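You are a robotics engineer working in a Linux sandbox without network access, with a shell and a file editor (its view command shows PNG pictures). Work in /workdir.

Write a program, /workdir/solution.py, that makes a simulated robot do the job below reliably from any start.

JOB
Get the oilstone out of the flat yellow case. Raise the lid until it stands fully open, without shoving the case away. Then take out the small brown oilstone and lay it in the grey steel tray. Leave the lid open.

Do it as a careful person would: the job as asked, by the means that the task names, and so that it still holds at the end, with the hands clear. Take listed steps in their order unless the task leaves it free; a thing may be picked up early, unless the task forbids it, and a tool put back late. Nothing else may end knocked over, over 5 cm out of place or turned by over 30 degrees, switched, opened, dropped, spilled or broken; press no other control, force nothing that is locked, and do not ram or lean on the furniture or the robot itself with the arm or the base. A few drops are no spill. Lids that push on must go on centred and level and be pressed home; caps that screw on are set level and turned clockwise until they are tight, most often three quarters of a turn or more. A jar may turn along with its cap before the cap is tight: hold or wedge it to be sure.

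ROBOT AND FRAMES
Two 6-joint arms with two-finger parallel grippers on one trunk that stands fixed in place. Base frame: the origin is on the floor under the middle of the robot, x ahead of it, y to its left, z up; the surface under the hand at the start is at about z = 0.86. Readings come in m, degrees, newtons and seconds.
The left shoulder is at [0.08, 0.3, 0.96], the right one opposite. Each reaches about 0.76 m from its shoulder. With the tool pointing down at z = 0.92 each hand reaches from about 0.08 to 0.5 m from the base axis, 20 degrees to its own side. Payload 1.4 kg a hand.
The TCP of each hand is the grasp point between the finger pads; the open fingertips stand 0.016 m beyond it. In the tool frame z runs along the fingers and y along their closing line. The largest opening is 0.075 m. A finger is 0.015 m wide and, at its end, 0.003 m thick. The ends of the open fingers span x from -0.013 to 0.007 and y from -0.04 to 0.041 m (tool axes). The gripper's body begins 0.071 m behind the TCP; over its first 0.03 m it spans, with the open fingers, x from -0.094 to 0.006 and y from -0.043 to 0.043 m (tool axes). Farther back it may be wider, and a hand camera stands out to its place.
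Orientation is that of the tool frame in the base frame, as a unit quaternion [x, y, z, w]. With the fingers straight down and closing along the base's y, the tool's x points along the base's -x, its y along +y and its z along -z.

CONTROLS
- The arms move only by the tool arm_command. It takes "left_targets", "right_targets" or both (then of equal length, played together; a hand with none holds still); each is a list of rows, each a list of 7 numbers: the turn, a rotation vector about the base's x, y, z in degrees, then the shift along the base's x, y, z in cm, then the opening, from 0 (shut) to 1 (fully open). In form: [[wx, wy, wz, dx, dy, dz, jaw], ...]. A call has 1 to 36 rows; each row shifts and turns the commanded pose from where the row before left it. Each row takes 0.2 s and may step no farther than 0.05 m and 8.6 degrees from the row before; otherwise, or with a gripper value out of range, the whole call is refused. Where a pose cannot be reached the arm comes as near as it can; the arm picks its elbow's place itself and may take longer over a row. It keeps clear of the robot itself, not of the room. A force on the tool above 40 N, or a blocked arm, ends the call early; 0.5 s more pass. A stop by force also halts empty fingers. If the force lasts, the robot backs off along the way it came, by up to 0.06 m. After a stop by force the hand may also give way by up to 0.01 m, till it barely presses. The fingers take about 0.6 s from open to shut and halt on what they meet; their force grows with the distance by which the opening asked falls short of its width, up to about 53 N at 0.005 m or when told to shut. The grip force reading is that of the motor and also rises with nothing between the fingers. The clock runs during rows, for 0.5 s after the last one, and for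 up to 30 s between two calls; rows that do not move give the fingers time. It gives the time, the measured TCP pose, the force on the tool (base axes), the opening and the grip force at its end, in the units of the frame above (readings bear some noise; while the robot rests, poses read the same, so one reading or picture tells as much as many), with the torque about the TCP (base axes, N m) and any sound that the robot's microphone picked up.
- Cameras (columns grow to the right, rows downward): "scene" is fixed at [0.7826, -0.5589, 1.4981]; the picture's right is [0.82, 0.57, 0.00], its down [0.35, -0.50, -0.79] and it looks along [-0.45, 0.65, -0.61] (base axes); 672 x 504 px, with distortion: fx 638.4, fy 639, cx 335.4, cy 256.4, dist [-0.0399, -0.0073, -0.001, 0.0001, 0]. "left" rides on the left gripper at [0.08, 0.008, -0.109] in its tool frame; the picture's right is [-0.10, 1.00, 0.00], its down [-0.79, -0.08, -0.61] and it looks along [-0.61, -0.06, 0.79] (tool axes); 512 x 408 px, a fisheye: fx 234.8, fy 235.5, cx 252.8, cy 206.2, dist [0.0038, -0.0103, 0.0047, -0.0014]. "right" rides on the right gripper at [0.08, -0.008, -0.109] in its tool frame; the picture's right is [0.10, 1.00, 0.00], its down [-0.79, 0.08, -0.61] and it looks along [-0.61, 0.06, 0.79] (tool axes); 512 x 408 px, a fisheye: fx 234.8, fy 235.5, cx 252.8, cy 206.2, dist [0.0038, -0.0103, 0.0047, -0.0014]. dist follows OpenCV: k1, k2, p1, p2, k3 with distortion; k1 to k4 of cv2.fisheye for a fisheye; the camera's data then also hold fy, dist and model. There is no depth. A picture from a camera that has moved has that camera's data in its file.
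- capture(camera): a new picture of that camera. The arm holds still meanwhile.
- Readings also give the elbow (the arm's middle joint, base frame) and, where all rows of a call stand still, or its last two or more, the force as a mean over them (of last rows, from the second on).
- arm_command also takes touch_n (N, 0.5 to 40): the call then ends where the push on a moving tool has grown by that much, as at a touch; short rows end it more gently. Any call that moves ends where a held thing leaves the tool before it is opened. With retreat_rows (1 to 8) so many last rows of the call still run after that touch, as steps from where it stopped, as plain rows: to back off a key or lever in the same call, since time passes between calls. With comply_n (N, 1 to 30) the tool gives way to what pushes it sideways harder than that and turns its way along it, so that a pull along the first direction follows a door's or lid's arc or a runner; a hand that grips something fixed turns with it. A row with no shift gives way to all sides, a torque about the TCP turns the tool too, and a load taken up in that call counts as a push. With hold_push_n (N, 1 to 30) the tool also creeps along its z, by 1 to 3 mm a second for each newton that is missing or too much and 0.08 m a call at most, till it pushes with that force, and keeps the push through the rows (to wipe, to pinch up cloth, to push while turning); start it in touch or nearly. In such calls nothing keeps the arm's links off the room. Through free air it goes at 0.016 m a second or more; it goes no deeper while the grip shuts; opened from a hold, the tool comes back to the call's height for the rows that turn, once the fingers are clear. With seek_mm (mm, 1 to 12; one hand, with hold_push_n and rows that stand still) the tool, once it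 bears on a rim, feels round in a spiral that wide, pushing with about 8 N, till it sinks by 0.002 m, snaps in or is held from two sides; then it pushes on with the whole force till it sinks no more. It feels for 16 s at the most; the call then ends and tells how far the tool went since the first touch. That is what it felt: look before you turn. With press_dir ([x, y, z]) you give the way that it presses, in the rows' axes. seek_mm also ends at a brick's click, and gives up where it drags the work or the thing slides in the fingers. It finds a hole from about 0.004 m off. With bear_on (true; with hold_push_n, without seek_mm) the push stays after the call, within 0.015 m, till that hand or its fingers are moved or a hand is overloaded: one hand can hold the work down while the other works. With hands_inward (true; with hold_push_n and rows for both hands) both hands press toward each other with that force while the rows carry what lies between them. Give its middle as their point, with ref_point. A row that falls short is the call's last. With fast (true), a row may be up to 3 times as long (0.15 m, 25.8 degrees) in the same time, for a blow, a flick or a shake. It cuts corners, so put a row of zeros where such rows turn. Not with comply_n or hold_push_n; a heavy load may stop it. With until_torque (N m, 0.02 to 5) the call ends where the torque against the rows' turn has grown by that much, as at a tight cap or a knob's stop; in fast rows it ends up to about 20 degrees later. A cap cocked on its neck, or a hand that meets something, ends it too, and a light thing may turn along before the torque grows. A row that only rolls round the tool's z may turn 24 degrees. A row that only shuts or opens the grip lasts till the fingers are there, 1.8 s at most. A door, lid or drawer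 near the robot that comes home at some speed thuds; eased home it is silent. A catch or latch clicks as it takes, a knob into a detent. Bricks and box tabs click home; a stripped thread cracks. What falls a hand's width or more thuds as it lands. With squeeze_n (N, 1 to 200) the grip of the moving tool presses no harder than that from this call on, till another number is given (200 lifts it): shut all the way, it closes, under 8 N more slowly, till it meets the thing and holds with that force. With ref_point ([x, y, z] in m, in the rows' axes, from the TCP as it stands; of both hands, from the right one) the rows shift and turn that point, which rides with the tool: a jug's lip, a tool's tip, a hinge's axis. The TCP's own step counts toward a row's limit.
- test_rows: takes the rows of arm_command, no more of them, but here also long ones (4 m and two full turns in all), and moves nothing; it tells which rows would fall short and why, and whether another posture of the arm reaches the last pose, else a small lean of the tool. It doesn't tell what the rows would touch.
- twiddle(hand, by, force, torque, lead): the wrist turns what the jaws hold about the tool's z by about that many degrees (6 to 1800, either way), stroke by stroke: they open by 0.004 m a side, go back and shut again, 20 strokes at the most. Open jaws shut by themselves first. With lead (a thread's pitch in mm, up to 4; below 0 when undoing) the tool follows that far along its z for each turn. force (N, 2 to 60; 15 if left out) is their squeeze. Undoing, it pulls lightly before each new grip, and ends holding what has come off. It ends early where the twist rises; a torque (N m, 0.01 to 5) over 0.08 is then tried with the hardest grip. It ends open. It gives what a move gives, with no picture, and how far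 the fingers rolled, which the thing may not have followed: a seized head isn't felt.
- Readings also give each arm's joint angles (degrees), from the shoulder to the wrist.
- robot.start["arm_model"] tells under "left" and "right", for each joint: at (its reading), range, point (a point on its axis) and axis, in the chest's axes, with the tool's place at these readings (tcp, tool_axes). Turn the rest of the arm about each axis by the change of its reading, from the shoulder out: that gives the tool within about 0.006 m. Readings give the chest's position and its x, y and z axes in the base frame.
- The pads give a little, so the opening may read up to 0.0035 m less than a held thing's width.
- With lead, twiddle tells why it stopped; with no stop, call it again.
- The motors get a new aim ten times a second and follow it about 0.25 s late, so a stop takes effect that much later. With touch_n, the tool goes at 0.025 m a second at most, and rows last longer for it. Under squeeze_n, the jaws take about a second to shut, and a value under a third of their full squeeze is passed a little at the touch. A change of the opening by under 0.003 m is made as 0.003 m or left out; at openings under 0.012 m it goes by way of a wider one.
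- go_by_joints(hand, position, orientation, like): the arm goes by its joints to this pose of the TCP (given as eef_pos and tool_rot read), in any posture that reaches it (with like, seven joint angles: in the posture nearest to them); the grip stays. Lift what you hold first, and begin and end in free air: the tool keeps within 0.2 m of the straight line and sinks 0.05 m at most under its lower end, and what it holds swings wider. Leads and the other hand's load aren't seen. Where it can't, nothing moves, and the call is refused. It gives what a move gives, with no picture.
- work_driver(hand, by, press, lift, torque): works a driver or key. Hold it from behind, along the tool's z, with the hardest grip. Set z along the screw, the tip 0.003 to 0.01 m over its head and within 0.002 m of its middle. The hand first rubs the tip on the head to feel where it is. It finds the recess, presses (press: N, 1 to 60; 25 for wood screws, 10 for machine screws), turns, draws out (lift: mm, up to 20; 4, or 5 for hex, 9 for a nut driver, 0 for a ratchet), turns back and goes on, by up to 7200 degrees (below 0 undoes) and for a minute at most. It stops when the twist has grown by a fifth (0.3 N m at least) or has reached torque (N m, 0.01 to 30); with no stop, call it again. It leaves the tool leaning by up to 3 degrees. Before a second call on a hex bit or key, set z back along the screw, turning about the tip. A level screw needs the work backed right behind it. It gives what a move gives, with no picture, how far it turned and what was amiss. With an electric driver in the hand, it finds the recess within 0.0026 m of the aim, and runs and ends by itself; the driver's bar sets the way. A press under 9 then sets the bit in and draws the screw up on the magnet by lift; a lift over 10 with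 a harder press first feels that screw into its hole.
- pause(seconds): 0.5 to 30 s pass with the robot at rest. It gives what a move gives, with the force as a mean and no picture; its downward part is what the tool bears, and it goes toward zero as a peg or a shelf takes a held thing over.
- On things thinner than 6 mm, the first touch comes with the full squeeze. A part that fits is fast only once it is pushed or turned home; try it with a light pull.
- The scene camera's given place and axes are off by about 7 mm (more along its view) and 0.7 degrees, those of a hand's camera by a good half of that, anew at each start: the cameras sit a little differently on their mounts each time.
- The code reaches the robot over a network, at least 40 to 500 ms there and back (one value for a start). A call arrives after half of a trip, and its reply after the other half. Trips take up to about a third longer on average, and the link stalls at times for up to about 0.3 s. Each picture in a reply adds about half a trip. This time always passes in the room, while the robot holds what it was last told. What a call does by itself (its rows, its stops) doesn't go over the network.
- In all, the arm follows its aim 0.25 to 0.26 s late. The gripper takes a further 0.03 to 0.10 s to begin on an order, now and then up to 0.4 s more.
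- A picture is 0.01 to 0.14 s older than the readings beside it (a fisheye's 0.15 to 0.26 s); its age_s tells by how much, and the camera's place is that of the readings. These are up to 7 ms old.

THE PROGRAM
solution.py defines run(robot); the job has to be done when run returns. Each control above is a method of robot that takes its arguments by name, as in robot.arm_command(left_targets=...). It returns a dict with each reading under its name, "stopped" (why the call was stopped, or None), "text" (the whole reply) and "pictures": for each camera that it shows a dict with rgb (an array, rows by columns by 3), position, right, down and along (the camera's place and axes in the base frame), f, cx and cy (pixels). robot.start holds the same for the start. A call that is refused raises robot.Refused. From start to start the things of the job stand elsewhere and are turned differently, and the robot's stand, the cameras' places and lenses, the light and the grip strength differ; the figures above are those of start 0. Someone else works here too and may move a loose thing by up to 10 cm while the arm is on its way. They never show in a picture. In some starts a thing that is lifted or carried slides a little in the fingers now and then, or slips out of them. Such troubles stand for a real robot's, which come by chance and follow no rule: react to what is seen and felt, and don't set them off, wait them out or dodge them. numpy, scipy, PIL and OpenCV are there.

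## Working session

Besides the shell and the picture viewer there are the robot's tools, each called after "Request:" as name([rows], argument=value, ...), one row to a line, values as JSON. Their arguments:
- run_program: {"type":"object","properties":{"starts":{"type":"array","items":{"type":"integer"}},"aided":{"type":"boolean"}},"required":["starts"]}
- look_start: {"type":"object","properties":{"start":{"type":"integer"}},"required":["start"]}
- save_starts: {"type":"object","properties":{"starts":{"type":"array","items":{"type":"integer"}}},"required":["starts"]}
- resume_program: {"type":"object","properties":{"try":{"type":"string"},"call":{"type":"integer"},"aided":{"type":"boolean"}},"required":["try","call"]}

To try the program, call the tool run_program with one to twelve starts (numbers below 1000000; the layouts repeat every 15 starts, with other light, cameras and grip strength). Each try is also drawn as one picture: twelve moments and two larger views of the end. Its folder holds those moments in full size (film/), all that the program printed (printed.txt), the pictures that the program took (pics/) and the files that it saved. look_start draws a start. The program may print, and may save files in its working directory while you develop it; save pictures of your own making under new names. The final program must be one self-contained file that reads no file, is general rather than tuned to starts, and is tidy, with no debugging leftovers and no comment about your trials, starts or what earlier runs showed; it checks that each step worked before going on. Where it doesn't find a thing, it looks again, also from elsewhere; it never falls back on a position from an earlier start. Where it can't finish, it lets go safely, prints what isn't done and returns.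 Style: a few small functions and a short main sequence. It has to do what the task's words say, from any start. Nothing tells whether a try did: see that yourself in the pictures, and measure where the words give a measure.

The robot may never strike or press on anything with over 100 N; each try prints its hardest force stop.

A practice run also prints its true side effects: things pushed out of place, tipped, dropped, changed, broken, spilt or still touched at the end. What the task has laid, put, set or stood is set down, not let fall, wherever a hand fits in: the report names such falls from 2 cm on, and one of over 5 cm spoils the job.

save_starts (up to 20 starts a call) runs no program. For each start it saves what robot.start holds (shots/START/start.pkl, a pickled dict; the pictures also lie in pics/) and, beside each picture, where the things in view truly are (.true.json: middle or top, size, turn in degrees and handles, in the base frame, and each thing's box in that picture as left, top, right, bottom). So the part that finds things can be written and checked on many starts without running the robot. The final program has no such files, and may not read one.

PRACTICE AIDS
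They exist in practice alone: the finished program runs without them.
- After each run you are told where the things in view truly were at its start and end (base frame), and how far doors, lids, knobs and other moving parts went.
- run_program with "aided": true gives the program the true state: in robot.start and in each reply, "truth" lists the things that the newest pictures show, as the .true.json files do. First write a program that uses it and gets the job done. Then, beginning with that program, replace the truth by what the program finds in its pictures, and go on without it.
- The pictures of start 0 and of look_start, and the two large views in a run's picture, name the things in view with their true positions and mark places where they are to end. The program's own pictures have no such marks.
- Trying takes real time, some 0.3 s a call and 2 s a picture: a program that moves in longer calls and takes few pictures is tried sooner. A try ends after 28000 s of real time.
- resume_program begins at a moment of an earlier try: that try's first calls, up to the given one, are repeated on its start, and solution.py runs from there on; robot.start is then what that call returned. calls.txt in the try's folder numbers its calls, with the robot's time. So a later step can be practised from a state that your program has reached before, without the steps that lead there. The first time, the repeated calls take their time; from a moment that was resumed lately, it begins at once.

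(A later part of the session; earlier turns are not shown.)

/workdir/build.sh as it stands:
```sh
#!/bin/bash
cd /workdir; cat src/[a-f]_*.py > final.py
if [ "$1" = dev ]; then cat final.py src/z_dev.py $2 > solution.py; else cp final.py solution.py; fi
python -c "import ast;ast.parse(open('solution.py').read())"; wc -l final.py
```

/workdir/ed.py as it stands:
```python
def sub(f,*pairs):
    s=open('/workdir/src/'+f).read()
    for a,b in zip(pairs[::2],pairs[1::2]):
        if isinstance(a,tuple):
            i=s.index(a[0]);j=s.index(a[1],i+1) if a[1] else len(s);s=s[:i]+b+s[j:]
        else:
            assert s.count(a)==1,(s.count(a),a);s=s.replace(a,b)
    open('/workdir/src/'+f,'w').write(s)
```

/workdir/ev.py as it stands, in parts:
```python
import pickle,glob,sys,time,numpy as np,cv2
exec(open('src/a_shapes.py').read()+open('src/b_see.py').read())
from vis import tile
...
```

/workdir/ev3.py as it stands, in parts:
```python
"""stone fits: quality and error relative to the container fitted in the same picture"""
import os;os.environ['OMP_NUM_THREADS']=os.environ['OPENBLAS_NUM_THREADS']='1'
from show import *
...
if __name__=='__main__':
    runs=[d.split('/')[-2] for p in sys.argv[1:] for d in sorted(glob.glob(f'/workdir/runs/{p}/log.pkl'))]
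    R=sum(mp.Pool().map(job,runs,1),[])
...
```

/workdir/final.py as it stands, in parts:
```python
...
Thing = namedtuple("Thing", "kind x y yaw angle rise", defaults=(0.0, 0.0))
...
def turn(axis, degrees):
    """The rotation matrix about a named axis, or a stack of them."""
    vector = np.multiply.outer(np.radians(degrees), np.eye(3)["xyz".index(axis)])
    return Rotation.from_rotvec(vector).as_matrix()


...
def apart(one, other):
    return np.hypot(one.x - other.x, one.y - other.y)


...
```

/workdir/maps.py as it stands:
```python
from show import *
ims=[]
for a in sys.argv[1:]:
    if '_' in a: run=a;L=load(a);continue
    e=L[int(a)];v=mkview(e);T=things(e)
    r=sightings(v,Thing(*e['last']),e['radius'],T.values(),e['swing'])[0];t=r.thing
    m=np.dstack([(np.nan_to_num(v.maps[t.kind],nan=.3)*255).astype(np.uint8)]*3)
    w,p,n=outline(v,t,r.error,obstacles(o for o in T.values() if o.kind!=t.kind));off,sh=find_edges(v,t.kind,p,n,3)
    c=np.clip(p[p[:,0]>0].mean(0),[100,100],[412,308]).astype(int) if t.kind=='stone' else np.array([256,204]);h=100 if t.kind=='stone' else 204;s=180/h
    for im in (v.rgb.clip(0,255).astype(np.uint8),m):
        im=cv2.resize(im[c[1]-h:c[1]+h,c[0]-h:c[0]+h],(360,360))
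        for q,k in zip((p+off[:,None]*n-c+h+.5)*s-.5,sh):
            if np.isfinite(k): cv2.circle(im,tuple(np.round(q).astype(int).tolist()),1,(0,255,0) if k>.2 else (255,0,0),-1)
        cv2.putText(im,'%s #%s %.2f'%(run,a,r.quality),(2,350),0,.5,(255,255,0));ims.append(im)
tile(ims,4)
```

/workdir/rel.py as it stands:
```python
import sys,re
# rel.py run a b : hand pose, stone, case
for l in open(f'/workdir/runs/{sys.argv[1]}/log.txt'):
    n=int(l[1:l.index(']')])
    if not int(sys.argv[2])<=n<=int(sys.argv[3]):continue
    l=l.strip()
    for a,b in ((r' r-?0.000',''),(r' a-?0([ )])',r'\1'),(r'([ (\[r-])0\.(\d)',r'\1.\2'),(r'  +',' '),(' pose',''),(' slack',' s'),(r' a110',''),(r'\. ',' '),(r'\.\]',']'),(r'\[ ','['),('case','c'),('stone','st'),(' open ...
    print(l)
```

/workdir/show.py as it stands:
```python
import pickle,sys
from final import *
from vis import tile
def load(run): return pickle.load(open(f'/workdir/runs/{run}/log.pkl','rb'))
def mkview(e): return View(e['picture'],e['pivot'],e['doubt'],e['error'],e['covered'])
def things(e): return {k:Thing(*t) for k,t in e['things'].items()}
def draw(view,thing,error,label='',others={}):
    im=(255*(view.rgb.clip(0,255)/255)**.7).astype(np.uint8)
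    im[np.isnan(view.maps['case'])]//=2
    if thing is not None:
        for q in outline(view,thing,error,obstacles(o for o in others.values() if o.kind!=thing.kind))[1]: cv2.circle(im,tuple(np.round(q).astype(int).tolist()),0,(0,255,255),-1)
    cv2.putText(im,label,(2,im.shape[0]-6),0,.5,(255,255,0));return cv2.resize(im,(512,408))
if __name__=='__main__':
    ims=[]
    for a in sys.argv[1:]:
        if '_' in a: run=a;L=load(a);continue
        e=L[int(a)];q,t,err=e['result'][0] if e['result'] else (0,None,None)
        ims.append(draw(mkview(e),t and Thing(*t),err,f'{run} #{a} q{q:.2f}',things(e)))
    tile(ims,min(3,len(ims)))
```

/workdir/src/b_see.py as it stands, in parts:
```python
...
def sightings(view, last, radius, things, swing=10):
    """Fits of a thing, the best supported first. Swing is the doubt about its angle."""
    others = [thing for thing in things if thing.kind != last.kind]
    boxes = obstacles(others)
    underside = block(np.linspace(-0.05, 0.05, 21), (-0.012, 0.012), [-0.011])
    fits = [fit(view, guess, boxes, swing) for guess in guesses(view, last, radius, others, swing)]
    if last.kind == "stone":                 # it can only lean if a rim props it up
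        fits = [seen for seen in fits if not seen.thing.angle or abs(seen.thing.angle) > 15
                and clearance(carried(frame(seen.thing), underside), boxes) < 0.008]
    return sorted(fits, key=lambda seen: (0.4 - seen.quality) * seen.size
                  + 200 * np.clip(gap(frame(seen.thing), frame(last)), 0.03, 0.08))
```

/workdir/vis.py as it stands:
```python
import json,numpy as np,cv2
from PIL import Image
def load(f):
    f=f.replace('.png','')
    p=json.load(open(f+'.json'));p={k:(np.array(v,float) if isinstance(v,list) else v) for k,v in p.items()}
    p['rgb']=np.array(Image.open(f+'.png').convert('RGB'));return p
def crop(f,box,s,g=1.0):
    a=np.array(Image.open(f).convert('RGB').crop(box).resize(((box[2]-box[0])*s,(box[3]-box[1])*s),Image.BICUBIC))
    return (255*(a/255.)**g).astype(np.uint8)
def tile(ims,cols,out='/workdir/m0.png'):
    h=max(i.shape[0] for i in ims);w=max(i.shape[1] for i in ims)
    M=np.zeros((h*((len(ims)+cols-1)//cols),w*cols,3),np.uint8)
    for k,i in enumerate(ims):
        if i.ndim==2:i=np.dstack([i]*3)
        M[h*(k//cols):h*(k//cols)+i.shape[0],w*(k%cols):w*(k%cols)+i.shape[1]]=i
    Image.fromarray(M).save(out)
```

Request:
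run_program(starts=[12,4,13,3,14,1,8], aided=true)

```text
start 12: the program ran to its end; ended at 176 s after 96 calls; force stops 0; side effects: none; picture: runs/012_start12/film.png
truly, at the start (base frame, m): electrode case lid middle [0.519, -0.2, 0.904], turned to -0.0 degrees (shut 0.0, open 110.0); oilstone middle [0.52, -0.2, 0.875], turned -90.0 degrees; arbor tray top [0.531, 0.03, 0.864], turned 69.0 degrees; yellow electrode case middle [0.52, -0.2, 0.878], turned -90.0 degrees; middle bench drawer middle [0.58, -0.25, 0.71], slid to 0.0 (shut 0.0, open 0.36); left bench drawer middle [0.58, 0.23, 0.71], slid to 0.0 (shut 0.0, open 0.36); arbor tray middle [0.531, 0.03, 0.88], turned 69.0 degrees; bright burr middle [0.71, 0.291, 0.866], slid to -0.0 (shut 0.0, open 0.003); steel flat middle [0.71, 0.37, 0.866], turned -90.0 degrees; nylon blank middle [0.71, -0.43, 0.882], turned -90.0 degrees; nylon pip middle [0.71, -0.43, 0.904], slid to -0.0 (shut 0.0, open 0.005); aluminium blank middle [0.695, -0.51, 0.882], turned -90.0 degrees; aluminium pip middle [0.695, -0.51, 0.904], slid to -0.0 (shut 0.0, open 0.005); knurled nut middle [0.75, -0.2, 0.898], turned -90.0 degrees; dull burr middle [0.77, 0.291, 0.866], slid to 0.0 (shut 0.0, open 0.003); fixture plate middle [0.75, -0.16, 0.882], turned -90.0 degrees
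truly, at the end (base frame, m): electrode case lid middle [0.611, -0.2, 0.954], turned to 110.0 degrees (shut 0.0, open 110.0); oilstone middle [0.534, 0.019, 0.876], turned -111.0 degrees; arbor tray top [0.532, 0.03, 0.864], turned 70.0 degrees; yellow electrode case middle [0.52, -0.2, 0.878], turned -90.0 degrees; arbor tray middle [0.532, 0.03, 0.88], turned 70.0 degrees
truly, parts that move: electrode case lid turns from 0 (shut) to 110 (open) degrees: -0 at the start, -0 to 110 on the way, 110 at the end; middle bench drawer slides from 0 (shut) to 360 (open) mm: 0 at the start, 0 to 0 on the way, 0 at the end; left bench drawer slides from 0 (shut) to 360 (open) mm: 0 at the start, 0 to 0 on the way, 0 at the end; bright burr slides from 0 (shut) to 3 (open) mm: -0 at the start, -0 to -0 on the way, -0 at the end; nylon pip slides from 0 (shut) to 5 (open) mm: -0 at the start, -0 to -0 on the way, -0 at the end; aluminium pip slides from 0 (shut) to 5 (open) mm: -0 at the start, -0 to -0 on the way, -0 at the end; dull burr slides from 0 (shut) to 3 (open) mm: 0 at the start, 0 to 0 on the way, 0 at the end; brass pip slides from 0 (shut) to 5 (open) mm: 0 at the start, 0 to 0 on the way, 0 at the end
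Setback: dev.
Done: the lid stands open and the oilstone lies in the tray.

start 4: the program ran to its end; ended at 319 s after 169 calls; force stops 0; side effects: none; picture: runs/012_start4/film.png
truly, at the start (base frame, m): electrode case lid middle [0.519, -0.15, 0.904], turned to -0.0 degrees (shut 0.0, open 110.0); oilstone middle [0.52, -0.15, 0.875], turned -90.0 degrees; arbor tray top [0.481, 0.214, 0.864], turned -18.0 degrees; yellow electrode case middle [0.52, -0.15, 0.878], turned -90.0 degrees; arbor tray middle [0.481, 0.214, 0.88], turned -18.0 degrees; middle bench drawer middle [0.58, -0.2, 0.71], slid to 0.0 (shut 0.0, open 0.36); nylon blank middle [0.71, -0.38, 0.882], turned -90.0 degrees; nylon pip middle [0.71, -0.38, 0.904], slid to -0.0 (shut 0.0, open 0.005); left bench drawer middle [0.58, 0.28, 0.71], slid to 0.0 (shut 0.0, open 0.36); aluminium blank middle [0.695, -0.46, 0.882], turned -90.0 degrees; aluminium pip middle [0.695, -0.46, 0.904], slid to -0.0 (shut 0.0, open 0.005); knurled nut middle [0.75, -0.15, 0.898], turned -90.0 degrees; brass blank middle [0.69, -0.55, 0.882], turned -90.0 degrees; brass pip middle [0.69, -0.55, 0.904], slid to 0.0 (shut 0.0, open 0.005); fixture plate middle [0.75, -0.11, 0.882], turned -90.0 degrees; bright burr middle [0.71, 0.341, 0.866], slid to -0.0 (shut 0.0, open 0.003)
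truly, at the end (base frame, m): electrode case lid middle [0.611, -0.15, 0.954], turned to 110.0 degrees (shut 0.0, open 110.0); oilstone middle [0.494, 0.209, 0.876], turned 162.0 degrees; arbor tray top [0.481, 0.214, 0.864], turned -18.0 degrees; arbor tray middle [0.481, 0.214, 0.88], turned -18.0 degrees; yellow electrode case middle [0.52, -0.15, 0.878], turned -90.0 degrees
truly, parts that move: electrode case lid turns from 0 (shut) to 110 (open) degrees: -0 at the start, -0 to 110 on the way, 110 at the end; middle bench drawer slides from 0 (shut) to 360 (open) mm: 0 at the start, 0 to 0 on the way, 0 at the end; nylon pip slides from 0 (shut) to 5 (open) mm: -0 at the start, -0 to -0 on the way, -0 at the end; left bench drawer slides from 0 (shut) to 360 (open) mm: 0 at the start, 0 to 0 on the way, 0 at the end; aluminium pip slides from 0 (shut) to 5 (open) mm: -0 at the start, -0 to -0 on the way, -0 at the end; brass pip slides from 0 (shut) to 5 (open) mm: 0 at the start, 0 to 0 on the way, 0 at the end; bright burr slides from 0 (shut) to 3 (open) mm: -0 at the start, -0 to -0 on the way, -0 at the end; front bush slides from 0 (shut) to 16 (open) mm: 0 at the start, 0 to 0 on the way, 0 at the end
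Setback: dev.
Setback: the stone is not where it was.
Setback: the stone is not where it was.
Setback: the stone is not where it was.
Setback: the stone is not where it was.
Setback: the stone is not where it was.
Setback: the stone is not where it was.
Setback: the stone is not where it was.
Done: the lid stands open and the oilstone lies in the tray.

start 13: the program ran to its end; ended at 178 s after 104 calls; force stops 0; side effects: none; picture: runs/012_start13/film.png
truly, at the start (base frame, m): electrode case lid middle [0.469, -0.15, 0.904], turned to -0.0 degrees (shut 0.0, open 110.0); oilstone middle [0.47, -0.15, 0.875], turned -90.0 degrees; arbor tray top [0.512, 0.113, 0.864], turned -93.0 degrees; yellow electrode case middle [0.47, -0.15, 0.878], turned -90.0 degrees; arbor tray middle [0.512, 0.113, 0.88], turned -93.0 degrees; left bench drawer middle [0.53, 0.28, 0.71], slid to 0.0 (shut 0.0, open 0.36); middle bench drawer middle [0.53, -0.2, 0.71], slid to 0.0 (shut 0.0, open 0.36); bright burr middle [0.66, 0.341, 0.866], slid to -0.0 (shut 0.0, open 0.003); nylon blank middle [0.66, -0.38, 0.882], turned -90.0 degrees; steel flat middle [0.66, 0.42, 0.866], turned -90.0 degrees; aluminium blank middle [0.645, -0.46, 0.882], turned -90.0 degrees; aluminium pip middle [0.645, -0.46, 0.904], slid to -0.0 (shut 0.0, open 0.005); dull burr middle [0.72, 0.341, 0.866], slid to 0.0 (shut 0.0, open 0.003); knurled nut middle [0.7, -0.15, 0.898], turned -90.0 degrees; steel flat middle [0.72, 0.42, 0.866], turned -90.0 degrees; brass blank middle [0.64, -0.55, 0.882], turned -90.0 degrees
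truly, at the end (base frame, m): electrode case lid middle [0.561, -0.15, 0.954], turned to 110.0 degrees (shut 0.0, open 110.0); oilstone middle [0.511, 0.142, 0.875], turned 85.0 degrees; arbor tray top [0.501, 0.115, 0.864], turned -91.0 degrees; yellow electrode case middle [0.47, -0.15, 0.878], turned -90.0 degrees; arbor tray middle [0.501, 0.115, 0.88], turned -91.0 degrees; nylon blank middle [0.66, -0.38, 0.882], turned -90.0 degrees; bright burr middle [0.66, 0.341, 0.866], slid to -0.0 (shut 0.0, open 0.003); aluminium blank middle [0.645, -0.46, 0.882], turned -90.0 degrees; left bench drawer middle [0.53, 0.28, 0.71], slid to 0.0 (shut 0.0, open 0.36); steel flat middle [0.66, 0.42, 0.866], turned -90.0 degrees; middle bench drawer middle [0.53, -0.2, 0.71], slid to 0.0 (shut 0.0, open 0.36)
truly, parts that move: electrode case lid turns from 0 (shut) to 110 (open) degrees: -0 at the start, -0 to 110 on the way, 110 at the end; left bench drawer slides from 0 (shut) to 360 (open) mm: 0 at the start, 0 to 0 on the way, 0 at the end; middle bench drawer slides from 0 (shut) to 360 (open) mm: 0 at the start, 0 to 0 on the way, 0 at the end; bright burr slides from 0 (shut) to 3 (open) mm: -0 at the start, -0 to -0 on the way, -0 at the end; aluminium pip slides from 0 (shut) to 5 (open) mm: -0 at the start, -0 to -0 on the way, -0 at the end; dull burr slides from 0 (shut) to 3 (open) mm: 0 at the start, 0 to 0 on the way, 0 at the end; brass pip slides from 0 (shut) to 5 (open) mm: 0 at the start, 0 to 0 on the way, 0 at the end; front bush slides from 0 (shut) to 16 (open) mm: 0 at the start, 0 to 0 on the way, 0 at the end
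Setback: dev.
Done: the lid stands open and the oilstone lies in the tray.

start 3: the program ran to its end; ended at 233 s after 149 calls; force stops 0; side effects: none; picture: runs/012_start3/film.png
truly, at the start (base frame, m): electrode case lid middle [0.469, -0.2, 0.904], turned to -0.0 degrees (shut 0.0, open 110.0); oilstone middle [0.47, -0.2, 0.875], turned -90.0 degrees; arbor tray top [0.536, 0.03, 0.864], turned 111.0 degrees; yellow electrode case middle [0.47, -0.2, 0.878], turned -90.0 degrees; left bench drawer middle [0.53, 0.23, 0.71], slid to 0.0 (shut 0.0, open 0.36); steel flat middle [0.66, 0.37, 0.866], turned -90.0 degrees; middle bench drawer middle [0.53, -0.25, 0.71], slid to 0.0 (shut 0.0, open 0.36); arbor tray middle [0.536, 0.03, 0.88], turned 111.0 degrees; dull burr middle [0.72, 0.291, 0.866], slid to 0.0 (shut 0.0, open 0.003); steel flat middle [0.72, 0.37, 0.866], turned -90.0 degrees; nylon blank middle [0.66, -0.43, 0.882], turned -90.0 degrees; nylon pip middle [0.66, -0.43, 0.904], slid to -0.0 (shut 0.0, open 0.005); aluminium blank middle [0.645, -0.51, 0.882], turned -90.0 degrees; aluminium pip middle [0.645, -0.51, 0.904], slid to -0.0 (shut 0.0, open 0.005); knurled nut middle [0.7, -0.2, 0.898], turned -90.0 degrees; front bush middle [0.68, 0.0, 0.886], slid to 0.0 (shut 0.0, open 0.016)
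truly, at the end (base frame, m): electrode case lid middle [0.558, -0.194, 0.954], turned to 110.0 degrees (shut 0.0, open 110.0); oilstone middle [0.55, 0.038, 0.875], turned 115.0 degrees; arbor tray top [0.541, 0.032, 0.864], turned 114.0 degrees; yellow electrode case middle [0.467, -0.195, 0.878], turned -89.0 degrees; arbor tray middle [0.541, 0.032, 0.88], turned 114.0 degrees; bright burr middle [0.66, 0.291, 0.866], slid to -0.0 (shut 0.0, open 0.003); nylon pip middle [0.66, -0.43, 0.904], slid to -0.0 (shut 0.0, open 0.005); steel flat middle [0.66, 0.37, 0.866], turned -90.0 degrees; nylon blank middle [0.66, -0.43, 0.882], turned -90.0 degrees; middle bench drawer middle [0.53, -0.25, 0.71], slid to 0.0 (shut 0.0, open 0.36); aluminium pip middle [0.645, -0.51, 0.904], slid to -0.0 (shut 0.0, open 0.005); left bench drawer middle [0.53, 0.23, 0.71], slid to 0.0 (shut 0.0, open 0.36); aluminium blank middle [0.645, -0.51, 0.882], turned -90.0 degrees; knurled nut middle [0.7, -0.2, 0.898], turned -90.0 degrees
truly, parts that move: electrode case lid turns from 0 (shut) to 110 (open) degrees: -0 at the start, -0 to 110 on the way, 110 at the end; left bench drawer slides from 0 (shut) to 360 (open) mm: 0 at the start, 0 to 0 on the way, 0 at the end; middle bench drawer slides from 0 (shut) to 360 (open) mm: 0 at the start, 0 to 0 on the way, 0 at the end; dull burr slides from 0 (shut) to 3 (open) mm: 0 at the start, 0 to 0 on the way, 0 at the end; nylon pip slides from 0 (shut) to 5 (open) mm: -0 at the start, -0 to -0 on the way, -0 at the end; aluminium pip slides from 0 (shut) to 5 (open) mm: -0 at the start, -0 to -0 on the way, -0 at the end; front bush slides from 0 (shut) to 16 (open) mm: 0 at the start, 0 to 0 on the way, 0 at the end; rear bush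 slides from 0 (shut) to 16 (open) mm: 0 at the start, 0 to 0 on the way, 0 at the end
Setback: dev.
Setback: the stone is not where it was.
Setback: the stone is not where it was.
Setback: the stone is not where it was.
Done: the lid stands open and the oilstone lies in the tray.

start 14: the program ran to its end; ended at 229 s after 145 calls; force stops 0; side effects: none; picture: runs/012_start14/film.png
truly, at the start (base frame, m): electrode case lid middle [0.519, -0.25, 0.904], turned to -0.0 degrees (shut 0.0, open 110.0); oilstone middle [0.52, -0.25, 0.875], turned -90.0 degrees; arbor tray top [0.523, 0.118, 0.864], turned -8.0 degrees; arbor tray middle [0.523, 0.118, 0.88], turned -8.0 degrees; left bench drawer middle [0.58, 0.18, 0.71], slid to 0.0 (shut 0.0, open 0.36); steel flat middle [0.71, 0.32, 0.866], turned -90.0 degrees; steel flat middle [0.77, 0.32, 0.866], turned -90.0 degrees; right bench drawer middle [0.58, -0.78, 0.71], slid to 0.0 (shut 0.0, open 0.36); yellow electrode case middle [0.52, -0.25, 0.878], turned -90.0 degrees; brass blank middle [0.69, -0.65, 0.882], turned -90.0 degrees; aluminium blank middle [0.695, -0.56, 0.882], turned -90.0 degrees
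truly, at the end (base frame, m): electrode case lid middle [0.611, -0.25, 0.954], turned to 110.0 degrees (shut 0.0, open 110.0); oilstone middle [0.528, 0.105, 0.875], turned -9.0 degrees; arbor tray top [0.524, 0.119, 0.864], turned -8.0 degrees; yellow electrode case middle [0.52, -0.25, 0.878], turned -90.0 degrees; arbor tray middle [0.524, 0.119, 0.88], turned -8.0 degrees
truly, parts that move: electrode case lid turns from 0 (shut) to 110 (open) degrees: -0 at the start, -0 to 110 on the way, 110 at the end; left bench drawer slides from 0 (shut) to 360 (open) mm: 0 at the start, 0 to 0 on the way, 0 at the end; right bench drawer slides from 0 (shut) to 360 (open) mm: 0 at the start, 0 to 0 on the way, 0 at the end; front bush slides from 0 (shut) to 16 (open) mm: 0 at the start, 0 to 0 on the way, 0 at the end; press ram slides from 0 (shut) to 60 (open) mm: 0 at the start, 0 to 0 on the way, 0 at the end; rear bush slides from 0 (shut) to 16 (open) mm: 0 at the start, 0 to 0 on the way, 0 at the end; middle bench drawer slides from 0 (shut) to 360 (open) mm: 0 at the start, 0 to 0 on the way, 0 at the end; nylon pip slides from 0 (shut) to 5 (open) mm: -0 at the start, -0 to -0 on the way, -0 at the end
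Setback: the stone had to be drawn away from a wall first.
Setback: dev.
Done: the lid stands open and the oilstone lies in the tray.

start 1: the program ran to its end; ended at 325 s after 204 calls; force stops 0; side effects: none; picture: runs/012_start1/film.png
truly, at the start (base frame, m): electrode case lid middle [0.519, -0.15, 0.904], turned to -0.0 degrees (shut 0.0, open 110.0); oilstone middle [0.52, -0.15, 0.875], turned -90.0 degrees; arbor tray top [0.546, 0.112, 0.864], turned 136.0 degrees; yellow electrode case middle [0.52, -0.15, 0.878], turned -90.0 degrees; arbor tray middle [0.546, 0.112, 0.88], turned 136.0 degrees; left bench drawer middle [0.58, 0.28, 0.71], slid to 0.0 (shut 0.0, open 0.36); middle bench drawer middle [0.58, -0.2, 0.71], slid to 0.0 (shut 0.0, open 0.36); bright burr middle [0.71, 0.341, 0.866], slid to -0.0 (shut 0.0, open 0.003); nylon blank middle [0.71, -0.38, 0.882], turned -90.0 degrees; nylon pip middle [0.71, -0.38, 0.904], slid to -0.0 (shut 0.0, open 0.005); steel flat middle [0.71, 0.42, 0.866], turned -90.0 degrees; aluminium blank middle [0.695, -0.46, 0.882], turned -90.0 degrees; aluminium pip middle [0.695, -0.46, 0.904], slid to -0.0 (shut 0.0, open 0.005); dull burr middle [0.77, 0.341, 0.866], slid to 0.0 (shut 0.0, open 0.003); knurled nut middle [0.75, -0.15, 0.898], turned -90.0 degrees; brass blank middle [0.69, -0.55, 0.882], turned -90.0 degrees
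truly, at the end (base frame, m): electrode case lid middle [0.611, -0.15, 0.954], turned to 110.0 degrees (shut 0.0, open 110.0); oilstone middle [0.548, 0.108, 0.876], turned 136.0 degrees; arbor tray top [0.546, 0.112, 0.864], turned 136.0 degrees; yellow electrode case middle [0.52, -0.15, 0.878], turned -90.0 degrees; arbor tray middle [0.546, 0.112, 0.88], turned 136.0 degrees
truly, parts that move: electrode case lid turns from 0 (shut) to 110 (open) degrees: -0 at the start, -0 to 110 on the way, 110 at the end; left bench drawer slides from 0 (shut) to 360 (open) mm: 0 at the start, 0 to 0 on the way, 0 at the end; middle bench drawer slides from 0 (shut) to 360 (open) mm: 0 at the start, 0 to 0 on the way, 0 at the end; bright burr slides from 0 (shut) to 3 (open) mm: -0 at the start, -0 to -0 on the way, -0 at the end; nylon pip slides from 0 (shut) to 5 (open) mm: -0 at the start, -0 to -0 on the way, -0 at the end; aluminium pip slides from 0 (shut) to 5 (open) mm: -0 at the start, -0 to -0 on the way, -0 at the end; dull burr slides from 0 (shut) to 3 (open) mm: 0 at the start, 0 to 0 on the way, 0 at the end; brass pip slides from 0 (shut) to 5 (open) mm: 0 at the start, 0 to 0 on the way, 0 at the end
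Setback: the stone had to be drawn away from a wall first.
Setback: the stone had to be drawn away from a wall first.
Setback: the stone had to be drawn away from a wall first.
Setback: the stone does not stay in place.
Setback: the stone had to be drawn away from a wall first.
Setback: the stone had to be drawn away from a wall first.
Setback: dev.
Done: the lid stands open and the oilstone lies in the tray.

start 8: the program ran to its end; ended at 246 s after 143 calls; force stops 0; side effects: none; picture: runs/012_start8/film.png
truly, at the start (base frame, m): electrode case lid middle [0.519, -0.15, 0.904], turned to -0.0 degrees (shut 0.0, open 110.0); oilstone middle [0.52, -0.15, 0.875], turned -90.0 degrees; arbor tray top [0.539, 0.17, 0.864], turned 159.0 degrees; arbor tray middle [0.539, 0.17, 0.88], turned 159.0 degrees; yellow electrode case middle [0.52, -0.15, 0.878], turned -90.0 degrees; left bench drawer middle [0.58, 0.28, 0.71], slid to 0.0 (shut 0.0, open 0.36); middle bench drawer middle [0.58, -0.2, 0.71], slid to 0.0 (shut 0.0, open 0.36); bright burr middle [0.71, 0.341, 0.866], slid to -0.0 (shut 0.0, open 0.003); nylon blank middle [0.71, -0.38, 0.882], turned -90.0 degrees; nylon pip middle [0.71, -0.38, 0.904], slid to -0.0 (shut 0.0, open 0.005); steel flat middle [0.71, 0.42, 0.866], turned -90.0 degrees; aluminium blank middle [0.695, -0.46, 0.882], turned -90.0 degrees; dull burr middle [0.77, 0.341, 0.866], slid to 0.0 (shut 0.0, open 0.003); knurled nut middle [0.75, -0.15, 0.898], turned -90.0 degrees; brass blank middle [0.69, -0.55, 0.882], turned -90.0 degrees; brass pip middle [0.69, -0.55, 0.904], slid to 0.0 (shut 0.0, open 0.005)
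truly, at the end (base frame, m): electrode case lid middle [0.611, -0.15, 0.954], turned to 110.0 degrees (shut 0.0, open 110.0); oilstone middle [0.545, 0.165, 0.876], turned 158.0 degrees; arbor tray top [0.539, 0.17, 0.864], turned 159.0 degrees; yellow electrode case middle [0.52, -0.15, 0.878], turned -90.0 degrees; arbor tray middle [0.539, 0.17, 0.88], turned 159.0 degrees
truly, parts that move: electrode case lid turns from 0 (shut) to 110 (open) degrees: -0 at the start, -0 to 110 on the way, 110 at the end; left bench drawer slides from 0 (shut) to 360 (open) mm: 0 at the start, 0 to 0 on the way, 0 at the end; middle bench drawer slides from 0 (shut) to 360 (open) mm: 0 at the start, 0 to 0 on the way, 0 at the end; bright burr slides from 0 (shut) to 3 (open) mm: -0 at the start, -0 to -0 on the way, -0 at the end; nylon pip slides from 0 (shut) to 5 (open) mm: -0 at the start, -0 to -0 on the way, -0 at the end; dull burr slides from 0 (shut) to 3 (open) mm: 0 at the start, 0 to 0 on the way, 0 at the end; brass pip slides from 0 (shut) to 5 (open) mm: 0 at the start, 0 to 0 on the way, 0 at the end; front bush slides from 0 (shut) to 16 (open) mm: 0 at the start, 0 to 0 on the way, 0 at the end
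Setback: dev.
Setback: the stone does not stay in place.
Setback: the stone is not where it was.
Done: the lid stands open and the oilstone lies in the tray.
```

```bash
cd /workdir && python rel.py 012_start1 38 150 | grep -E 'see.* st|>>' | grep -v choose | sed 's/ r.004//g; s/ err \[[^]]*\]//' | cut -c1-100 | head -24;  python rel.py 012_start1 47 58 | grep -v see| sed 's/ c(.520 -.150 0)//'; echo; for r in 4 3 8; do python rel.py 012_start$r 58 110 | grep -E 'see.* st|>> pick' | sed 's/ err \[[^]]*\]//' | cut -c1-100 | head -7; echo; done
```

```text
[39] see#12 st(.569 -.124 -89) true st(.558 -.132 -89) [.81, .23, .35, .32, .32]
[39] >> pick_up right 0
[41] see#15 st(.561 -.126 -88) true st(.558 -.132 -89) [.61, .61, .57, .59, .42]
[43] see#17 st(.555 -.118 -94 a22) true st(.558 -.132 -89) [.62, .58, .58, .62, .57]
[45] see#20 st(.559 -.129 -88) true st(.558 -.132 -89) [.52, .51, .35, .4, .38]
[47] see#22 st(.560 -.125 -89) true st(.558 -.132 -89) [.64, .64, .56, .53, .52]
[49] see#24 st(.559 -.131 -88) true st(.558 -.132 -89) [.6, .6, .61, .61, .55]
[49] >> drag_clear right
[63] see#26 st(.567 -.125 -88) true st(.556 -.132 -89) [.81, .81, .81, .34, .27]
[63] >> pick_up right 22
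[65] see#28 st(.560 -.123 -89) true st(.556 -.132 -89) [.86, .85, .85, .48, .47]
[67] see#31 st(.557 -.120 -89) true st(.556 -.132 -89) [.85, .85, .85, .48, .14]
[67] >> drag_clear right
[78] see#34 st(.564 -.125 -89) true st(.554 -.132 -89) [.81, .81, .81, .37, .37]
[78] >> pick_up right 41
[80] see#36 st(.559 -.125 -89) true st(.554 -.132 -89) [.82, .82, .82, .49, .32]
[82] see#39 st(.556 -.124 -89) true st(.554 -.132 -89) [.82, .82, .82, .5, .4]
[82] >> drag_clear right
[96] see#42 st(.561 -.123 -88) true st(.551 -.132 -89) [.8, .8, .8]
[96] >> pick_up right 0
[98] see#44 st(.558 -.138 -84) true st(.551 -.132 -89) [.44, .43, .43, .36, .36]
[100] see#46 st(.556 -.135 -87) true st(.551 -.132 -89) [.56, .56, .54, .53, .39]
[102] see#48 st(.551 -.120 -87 a18) true st(.551 -.132 -89) [.48, .39, .38, .38, .41]
[104] see#51 st(.556 -.130 -85) true st(.551 -.132 -89) [.43, .43, .39, .33, .33]
[48] r 2 [.56 -.121 .073] [-8 -3 -108] lag [1 -2 1] s 6.3 .0479 st(.558 -.132 -89 r.004)
[49] >> drag_clear right
[50] r 2 [.56 -.121 .077] [-8 -3 -108] lag [-0 -2 2] s 6.3 .0000 st(.558 -.132 -89 r.004)
[51] r 2 [.556 -.124 .057] [-7 -3 -108] lag [-2 -1 -8] s 7.9 .0000 st(.558 -.132 -89 r.004)
[52] r 2 [.56 -.124 .078] [-9 -3 -108] lag [-0 -0 5] s 5.1 .0000 st(.558 -.132 -89 r.004)
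[53] r 2 [.557 -.125 .054] [-6 -3 -108] lag [-3 -0 -11] s 7.8 .0000 st(.558 -.132 -89 r.004)
[54] r 2 [.561 -.124 .079] [-9 -3 -108] lag [0 0 5] s 4.9 .0000 st(.558 -.132 -89 r.004)
[55] r 5 [.557 -.126 .042] [-7 -3 -108] lag [-1 -0 -2] s 13.0 .0000 st(.558 -.132 -89 r.004)
[56] r 2 [.558 -.125 .05 ] [-8 -3 -108] lag [-1 -1 -0] s 11.0 .0000 st(.558 -.132 -89 r.004)
[57] r 6 [.559 -.125 .042] [-8 -3 -108] lag [-0 -0 7] s 14.4 .0000 st(.558 -.131 -89 r.004)
[58] r 5 [.557 -.124 .042] [-10 -3 -108] lag [10 1 8] s 14.2 .0000 st(.558 -.131 -89 r.004)

[60] see#17 st(.532 .016 2) true st(.524 .007 -179 a90) [.61, .4, .18, .18, .32]
[61] >> pick_up left 36
[63] see#20 st(.531 -.004 -1) true st(.524 .007 -179 a90) [.6, .59, .59, .0, .1]
[65] see#23 st(.530 -.004 -0) true st(.524 .007 -179 a90) [.57, .57, .57]
[67] see#26 st(.532 -.006 -2) true st(.524 .007 -179 a90) [.34, .34, .33, .0, .1]
[71] see#29 st(.527 .016 2) true st(.524 .007 -179 a90) [.6, .6, .59, .3, .24]
[72] >> pick_up left 36

[58] see#20 st(.500 -.085 -39 a24) true st(.488 -.088 145 a32) [.6, .63, .56, .52, .42]
[59] >> pick_up left 22
[61] see#23 st(.488 -.097 -32 a23) true st(.488 -.088 145 a32) [.54, .43, .32, .27, .23]
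[63] see#26 st(.488 -.095 -34 a25) true st(.488 -.088 145 a32) [.43, .4, .39, .41, .35]
[65] see#29 st(.490 -.096 -30 a25) true st(.488 -.088 145 a32) [.43, .43, .42, .33, .27]
[78] see#32 st(.484 -.088 -25 a24) true st(.484 -.082 150 a33) [.53, .52, .51, .38, .37]
[80] see#35 st(.483 -.091 -26 a23) true st(.484 -.082 150 a33) [.44, .43, .43, .39, .39]

[58] see#17 st(.506 -.121 111 a25) true st(.498 -.114 -74 a89 r.004) [.65, .55, .51, .47, .29]
[58] >> pick_up right 30
[60] see#19 st(.504 -.122 101 r.004) true st(.498 -.114 -74 a89 r.004) [.66, .66, .44, .32, .23]
[62] see#21 st(.502 -.130 104 a15 r.004) true st(.498 -.114 -74 a89 r.004) [.6, .52, .52, .6, .52]
[64] see#23 st(.504 -.125 102 r.004) true st(.498 -.114 -74 a89 r.004) [.61, .6, .43, .34, .34]
[66] see#25 st(.503 -.130 105 a16 r.004) true st(.498 -.114 -74 a89 r.004) [.59, .58, .45, .45, .45]
[68] see#27 st(.502 -.128 103 a15 r.004) true st(.498 -.114 -74 a89 r.004) [.67, .59, .68, .59, .35]
```

```bash
cd /workdir && python rel.py 012_start1 59 62 | grep -v see| sed 's/ c(.520 -.150 0)//'; python rel.py 012_start1 71 78 | grep -v see| sed 's/ c(.520 -.150 0)//'; python rel.py 012_start1 87 95 | grep -v see| sed 's/ c(.520 -.150 0)//'; sed -i "s/v.maps\[t.kind\]/v.maps['brown' if t.rise else t.kind]/; s/find_edges(v,t.kind/find_edges(v,'brown' if t.rise else t.kind/" maps.py; python maps.py 012_start1 17 44 012_start4 26 23 012_start3 26 012_start8 21
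```

```text
[59] r 5 [.548 -.125 .043] [-11 -3 -108] lag [12 1 8] s 13.8 .0000 st(.556 -.132 -89 r.004)
[60] r 5 [.531 -.126 .041] [-9 -3 -109] lag [7 -0 6] s 13.5 .0000 st(.549 -.132 -89 a27 r.004)
[61] r 7 [.522 -.129 .117] [-8 -3 -109] lag [-2 -3 2] s 6.8 .0000 st(.556 -.132 -89 r.004)
[61] !! Setback pick_up the st had to be drawn away from a wall first
[62] r 19 [.512 -.15 .134] [-24 -0 -0] lag [0 -3 -6] s 22.1 .0749 st(.556 -.132 -89 r.004)
[71] r 3 [.556 -.126 .049] [-14 19 71] lag [-0 -3 -7] s 14.0 .0000 st(.556 -.132 -89 r.004)
[72] r 6 [.556 -.126 .044] [-14 19 71] lag [-1 -3 3] s 17.6 .0000 st(.556 -.132 -89 r.004)
[73] r 5 [.555 -.126 .044] [-17 18 71] lag [10 -2 4] s 23.9 .0000 st(.556 -.132 -89 r.004)
[74] r 5 [.543 -.126 .044] [-17 18 71] lag [10 -2 4] s 30.1 .0000 st(.555 -.132 -89 a1 r.004)
[75] r 5 [.521 -.128 .034] [-14 18 70] lag [1 -4 -6] s 34.1 .0000 st(.554 -.132 -89 r.004)
[76] r 7 [.52 -.127 .124] [-16 18 70] lag [-0 -3 3] s 14.1 .0000 st(.554 -.132 -89 r.004)
[76] !! Setback pick_up the st had to be drawn away from a wall first
[77] r 13 [.51 -.138 .136] [-24 0 0] lag [-0 -1 -4] s 22.9 .0749 st(.554 -.132 -89 r.004)
[78] >> choose_grip
[78] >> pick_up right 41
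[87] r 1 [.556 -.131 .067] [-24 36 69] lag [-1 -4 -11] s 28.8 .0000 st(.554 -.132 -89 r.004)
[88] r 3 [.557 -.13 .057] [-25 35 69] lag [1 -3 -4] s 32.8 .0000 st(.554 -.132 -89 r.004)
[89] r 1 [.556 -.13 .05 ] [-25 36 69] lag [1 -3 -5] s 34.8 .0000 st(.554 -.132 -89 r.004)
[90] r 6 [.556 -.129 .041] [-25 36 69] lag [1 -2 2] s 38.3 .0000 st(.554 -.132 -89 r.004)
[91] r 5 [.552 -.129 .042] [-27 35 69] lag [9 -2 3] s 41.5 .0000 st(.554 -.132 -89 r.004)
[92] r 5 [.54 -.13 .042] [-27 35 68] lag [9 -2 3] s 41.8 .0000 st(.552 -.132 -89 r.004)
[93] r 5 [.52 -.129 .034] [-26 35 67] lag [0 -1 -5] s 42.2 .0000 st(.551 -.132 -89 r.004)
[94] r 7 [.519 -.129 .112] [-26 35 67] lag [-0 -1 -8] s 31.7 .0000 st(.551 -.132 -89 r.004)
[94] !! Setback pick_up the st had to be drawn away from a wall first
[95] r 13 [.509 -.143 .139] [-25 0 0] lag [0 -1 -1] s 23.5 .0749 st(.551 -.132 -89 r.004)
```

View /workdir/m0.png

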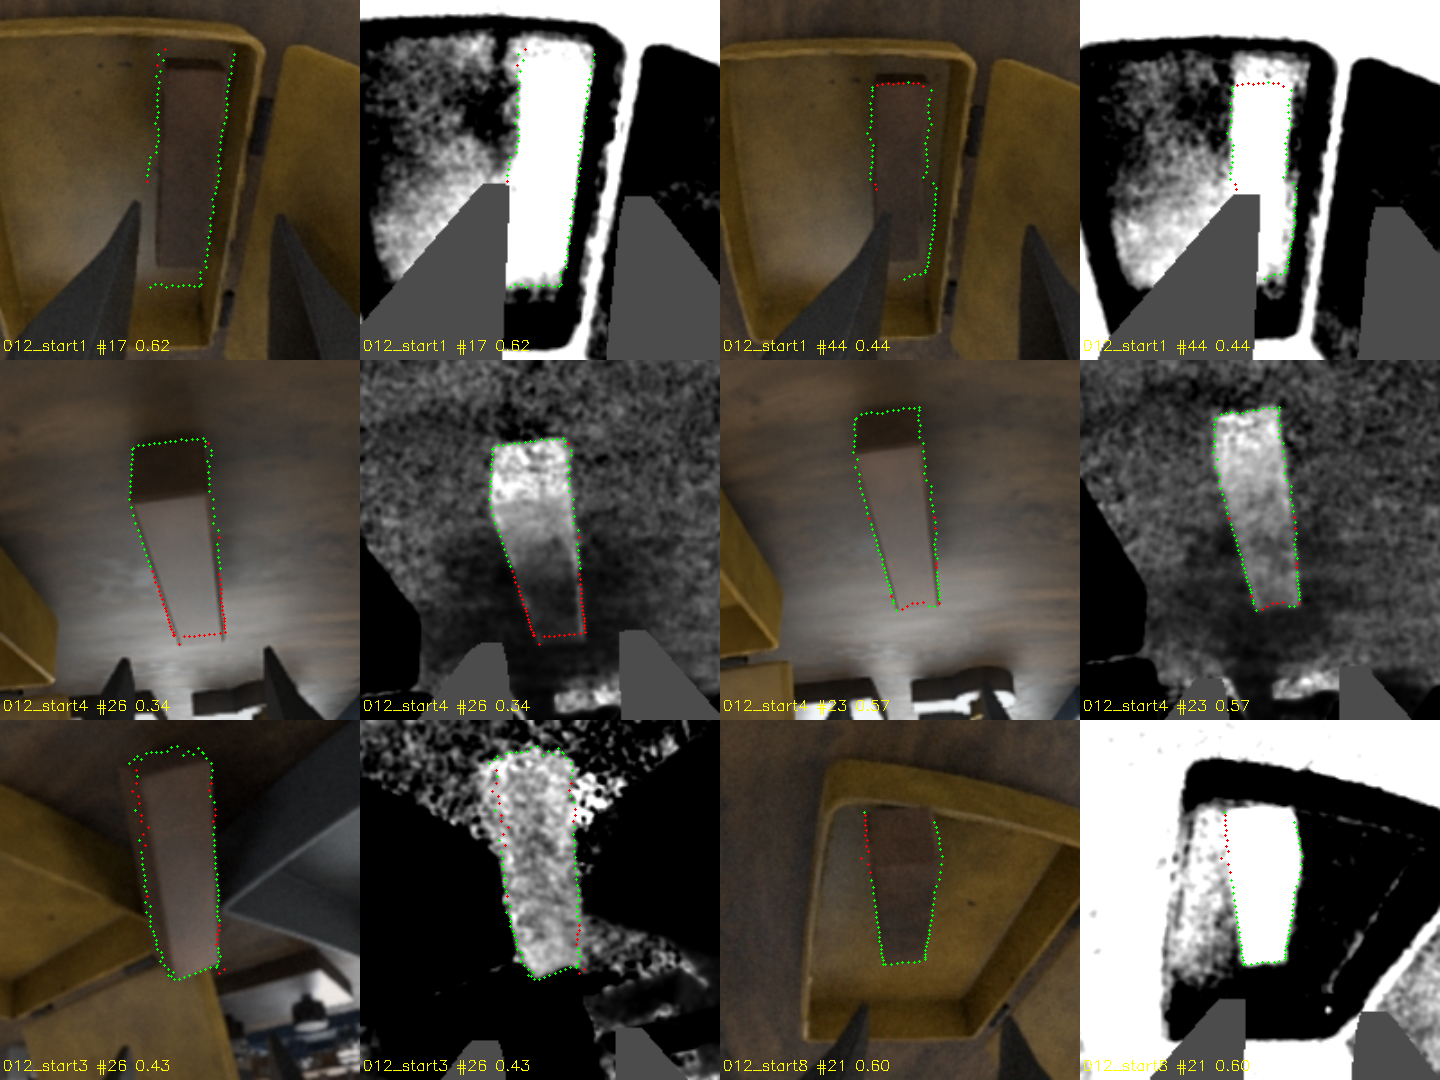

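```bash
cd /workdir && cat > ev4.py <<'E'
"""variants of the in-container stone map; present and absent cases"""
import os;os.environ['OMP_NUM_THREADS']=os.environ['OPENBLAS_NUM_THREADS']='1'
from show import *
import glob,multiprocessing as mp
cv2.setNumThreads(0)
W=[float(a) for a in sys.argv[1].split(',')]
def job(run):
    R=[]
    for i,e in enumerate(load(run)):
        if e['radius']>.3 or 'stone' not in e['true'] or not e['swing']: continue
        tr=Thing(*e['true']['stone']);T=things(e)
        if e['kind']=='stone':
            if not .002<tr.rise<.006 or 5<tr.angle%90<85 or apart(tr,Thing(*e['last']))>.14: continue
            k=min(('case','tray'),key=lambda k:apart(T[k],tr));v=mkview(e);b=v.maps['brown']
            for w in W:
                v.maps['brown']=w*b+(1-w)*v.maps['stone']
                f=sightings(v,Thing(*e['last'])._replace(angle=0),e['radius'],T.values(),e['swing'])[0]
                d=(np.subtract(f.thing[1:3],T[k][1:3])-np.subtract(tr[1:3],e['true'][k][1:3]))@turn('z',tr.yaw)[:2,:2]
                R.append((k,w,run,i,f.quality,*(1000*d),1000*(f.error[0]-v.error[0]),f.thing.angle!=0))
        elif e['result'][0][0]>.6 and (e['kind']=='tray' and i<5 or e['kind']=='case' and i>12):
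            q,t,err=e['result'][0];t=Thing(*t);T[t.kind]=t
            if apart(t,tr)<.15: continue
            v=mkview(e);v.error=err;v.doubt=v.doubt/3;b=v.maps['brown']
            for w in W:
                v.maps['brown']=w*b+(1-w)*v.maps['stone']
                f=sightings(v,Thing('stone',t.x,t.y,90),.14,T.values())[0]
                R.append(('absent',w,run,i,-f.quality,0,0,0,0))
    return R
if __name__=='__main__':
    runs=[d.split('/')[-2] for p in sys.argv[2:] for d in sorted(glob.glob(f'/workdir/runs/{p}/log.pkl'))]
    R=sum(mp.Pool().map(job,runs,1),[])
    for k in ('case','tray','absent'):
      for w in W:
        A=sorted([r for r in R if r[:2]==(k,w)],key=lambda r:r[4]);M=np.array([r[4:] for r in A],float)
        print(k,w,len(A),'q',np.round(np.percentile(M[:,0],[0,5,50]),2),A[0][2:4],'mean',M[:,1:4].mean(0).round(1),'sd',M[:,1:4].std(0).round(1),'max',abs(M[:,1:4]).max(0).round(1),'lean',M[:,4].sum())
E
python - <<'E'
from ed import sub
sub('b_see.py','(0.4 - seen.quality) * seen.size\n','(0.4 - seen.quality) * seen.size + 8 * bool(seen.thing.angle)\n')
E
./build.sh dev; time python ev4.py 0,0.35,0.5,1 '01[012]*'
```

```text
887 final.py
case 0.0 124 q [0.41 0.5  0.65] ('011_start6', 14) mean [-3.5  2.1  3.6] sd [5.3 3.5 2.1] max [21.3 21.2  8.7] lean 3.0
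case 0.35 124 q [0.44 0.61 0.76] ('012_start8', 41) mean [-1.9  1.6  2.4] sd [4.1 2.9 1.7] max [21.3 18.5  7.8] lean 2.0
case 0.5 124 q [0.43 0.6  0.78] ('012_start8', 41) mean [-1.6  1.5  1.7] sd [3.3 2.7 1.3] max [16.9 17.1  6. ] lean 1.0
case 1.0 124 q [0.38 0.51 0.78] ('012_start8', 41) mean [-1.4  1.5  0.7] sd [3.3 2.9 1.5] max [12.4 21.2  4.1] lean 3.0
tray 0.0 26 q [0.56 0.59 0.78] ('012_start4', 113) mean [-1.7 -0.1  1.8] sd [4.3 2.2 2.8] max [12.7  7.6  9.1] lean 0.0
tray 0.35 26 q [0.62 0.62 0.82] ('012_start8', 62) mean [-1.5 -0.   1.6] sd [3.8 2.2 3. ] max [11.1  7.7  9.5] lean 0.0
tray 0.5 26 q [0.56 0.62 0.82] ('012_start4', 113) mean [-1.7 -0.2  1.3] sd [3.7 2.2 3. ] max [10.6  7.7  9.5] lean 0.0
tray 1.0 26 q [0.61 0.63 0.8 ] ('012_start4', 113) mean [-1.5 -0.1  0.8] sd [3.1 2.3 2.9] max [9.1 7.8 8. ] lean 0.0
absent 0.0 43 q [-0.27 -0.09  0.  ] ('010_start28', 3) mean [0. 0. 0.] sd [0. 0. 0.] max [0. 0. 0.] lean 0.0
absent 0.35 43 q [-0.3  -0.24  0.  ] ('011_start6', 42) mean [0. 0. 0.] sd [0. 0. 0.] max [0. 0. 0.] lean 0.0
absent 0.5 43 q [-0.34 -0.26  0.  ] ('011_start6', 42) mean [0. 0. 0.] sd [0. 0. 0.] max [0. 0. 0.] lean 0.0
absent 1.0 43 q [-0.28 -0.26 -0.05] ('010_start27', 23) mean [0. 0. 0.] sd [0. 0. 0.] max [0. 0. 0.] lean 0.0
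real	1m29.528s
user	2m41.049s
sys	0m0.935s
```

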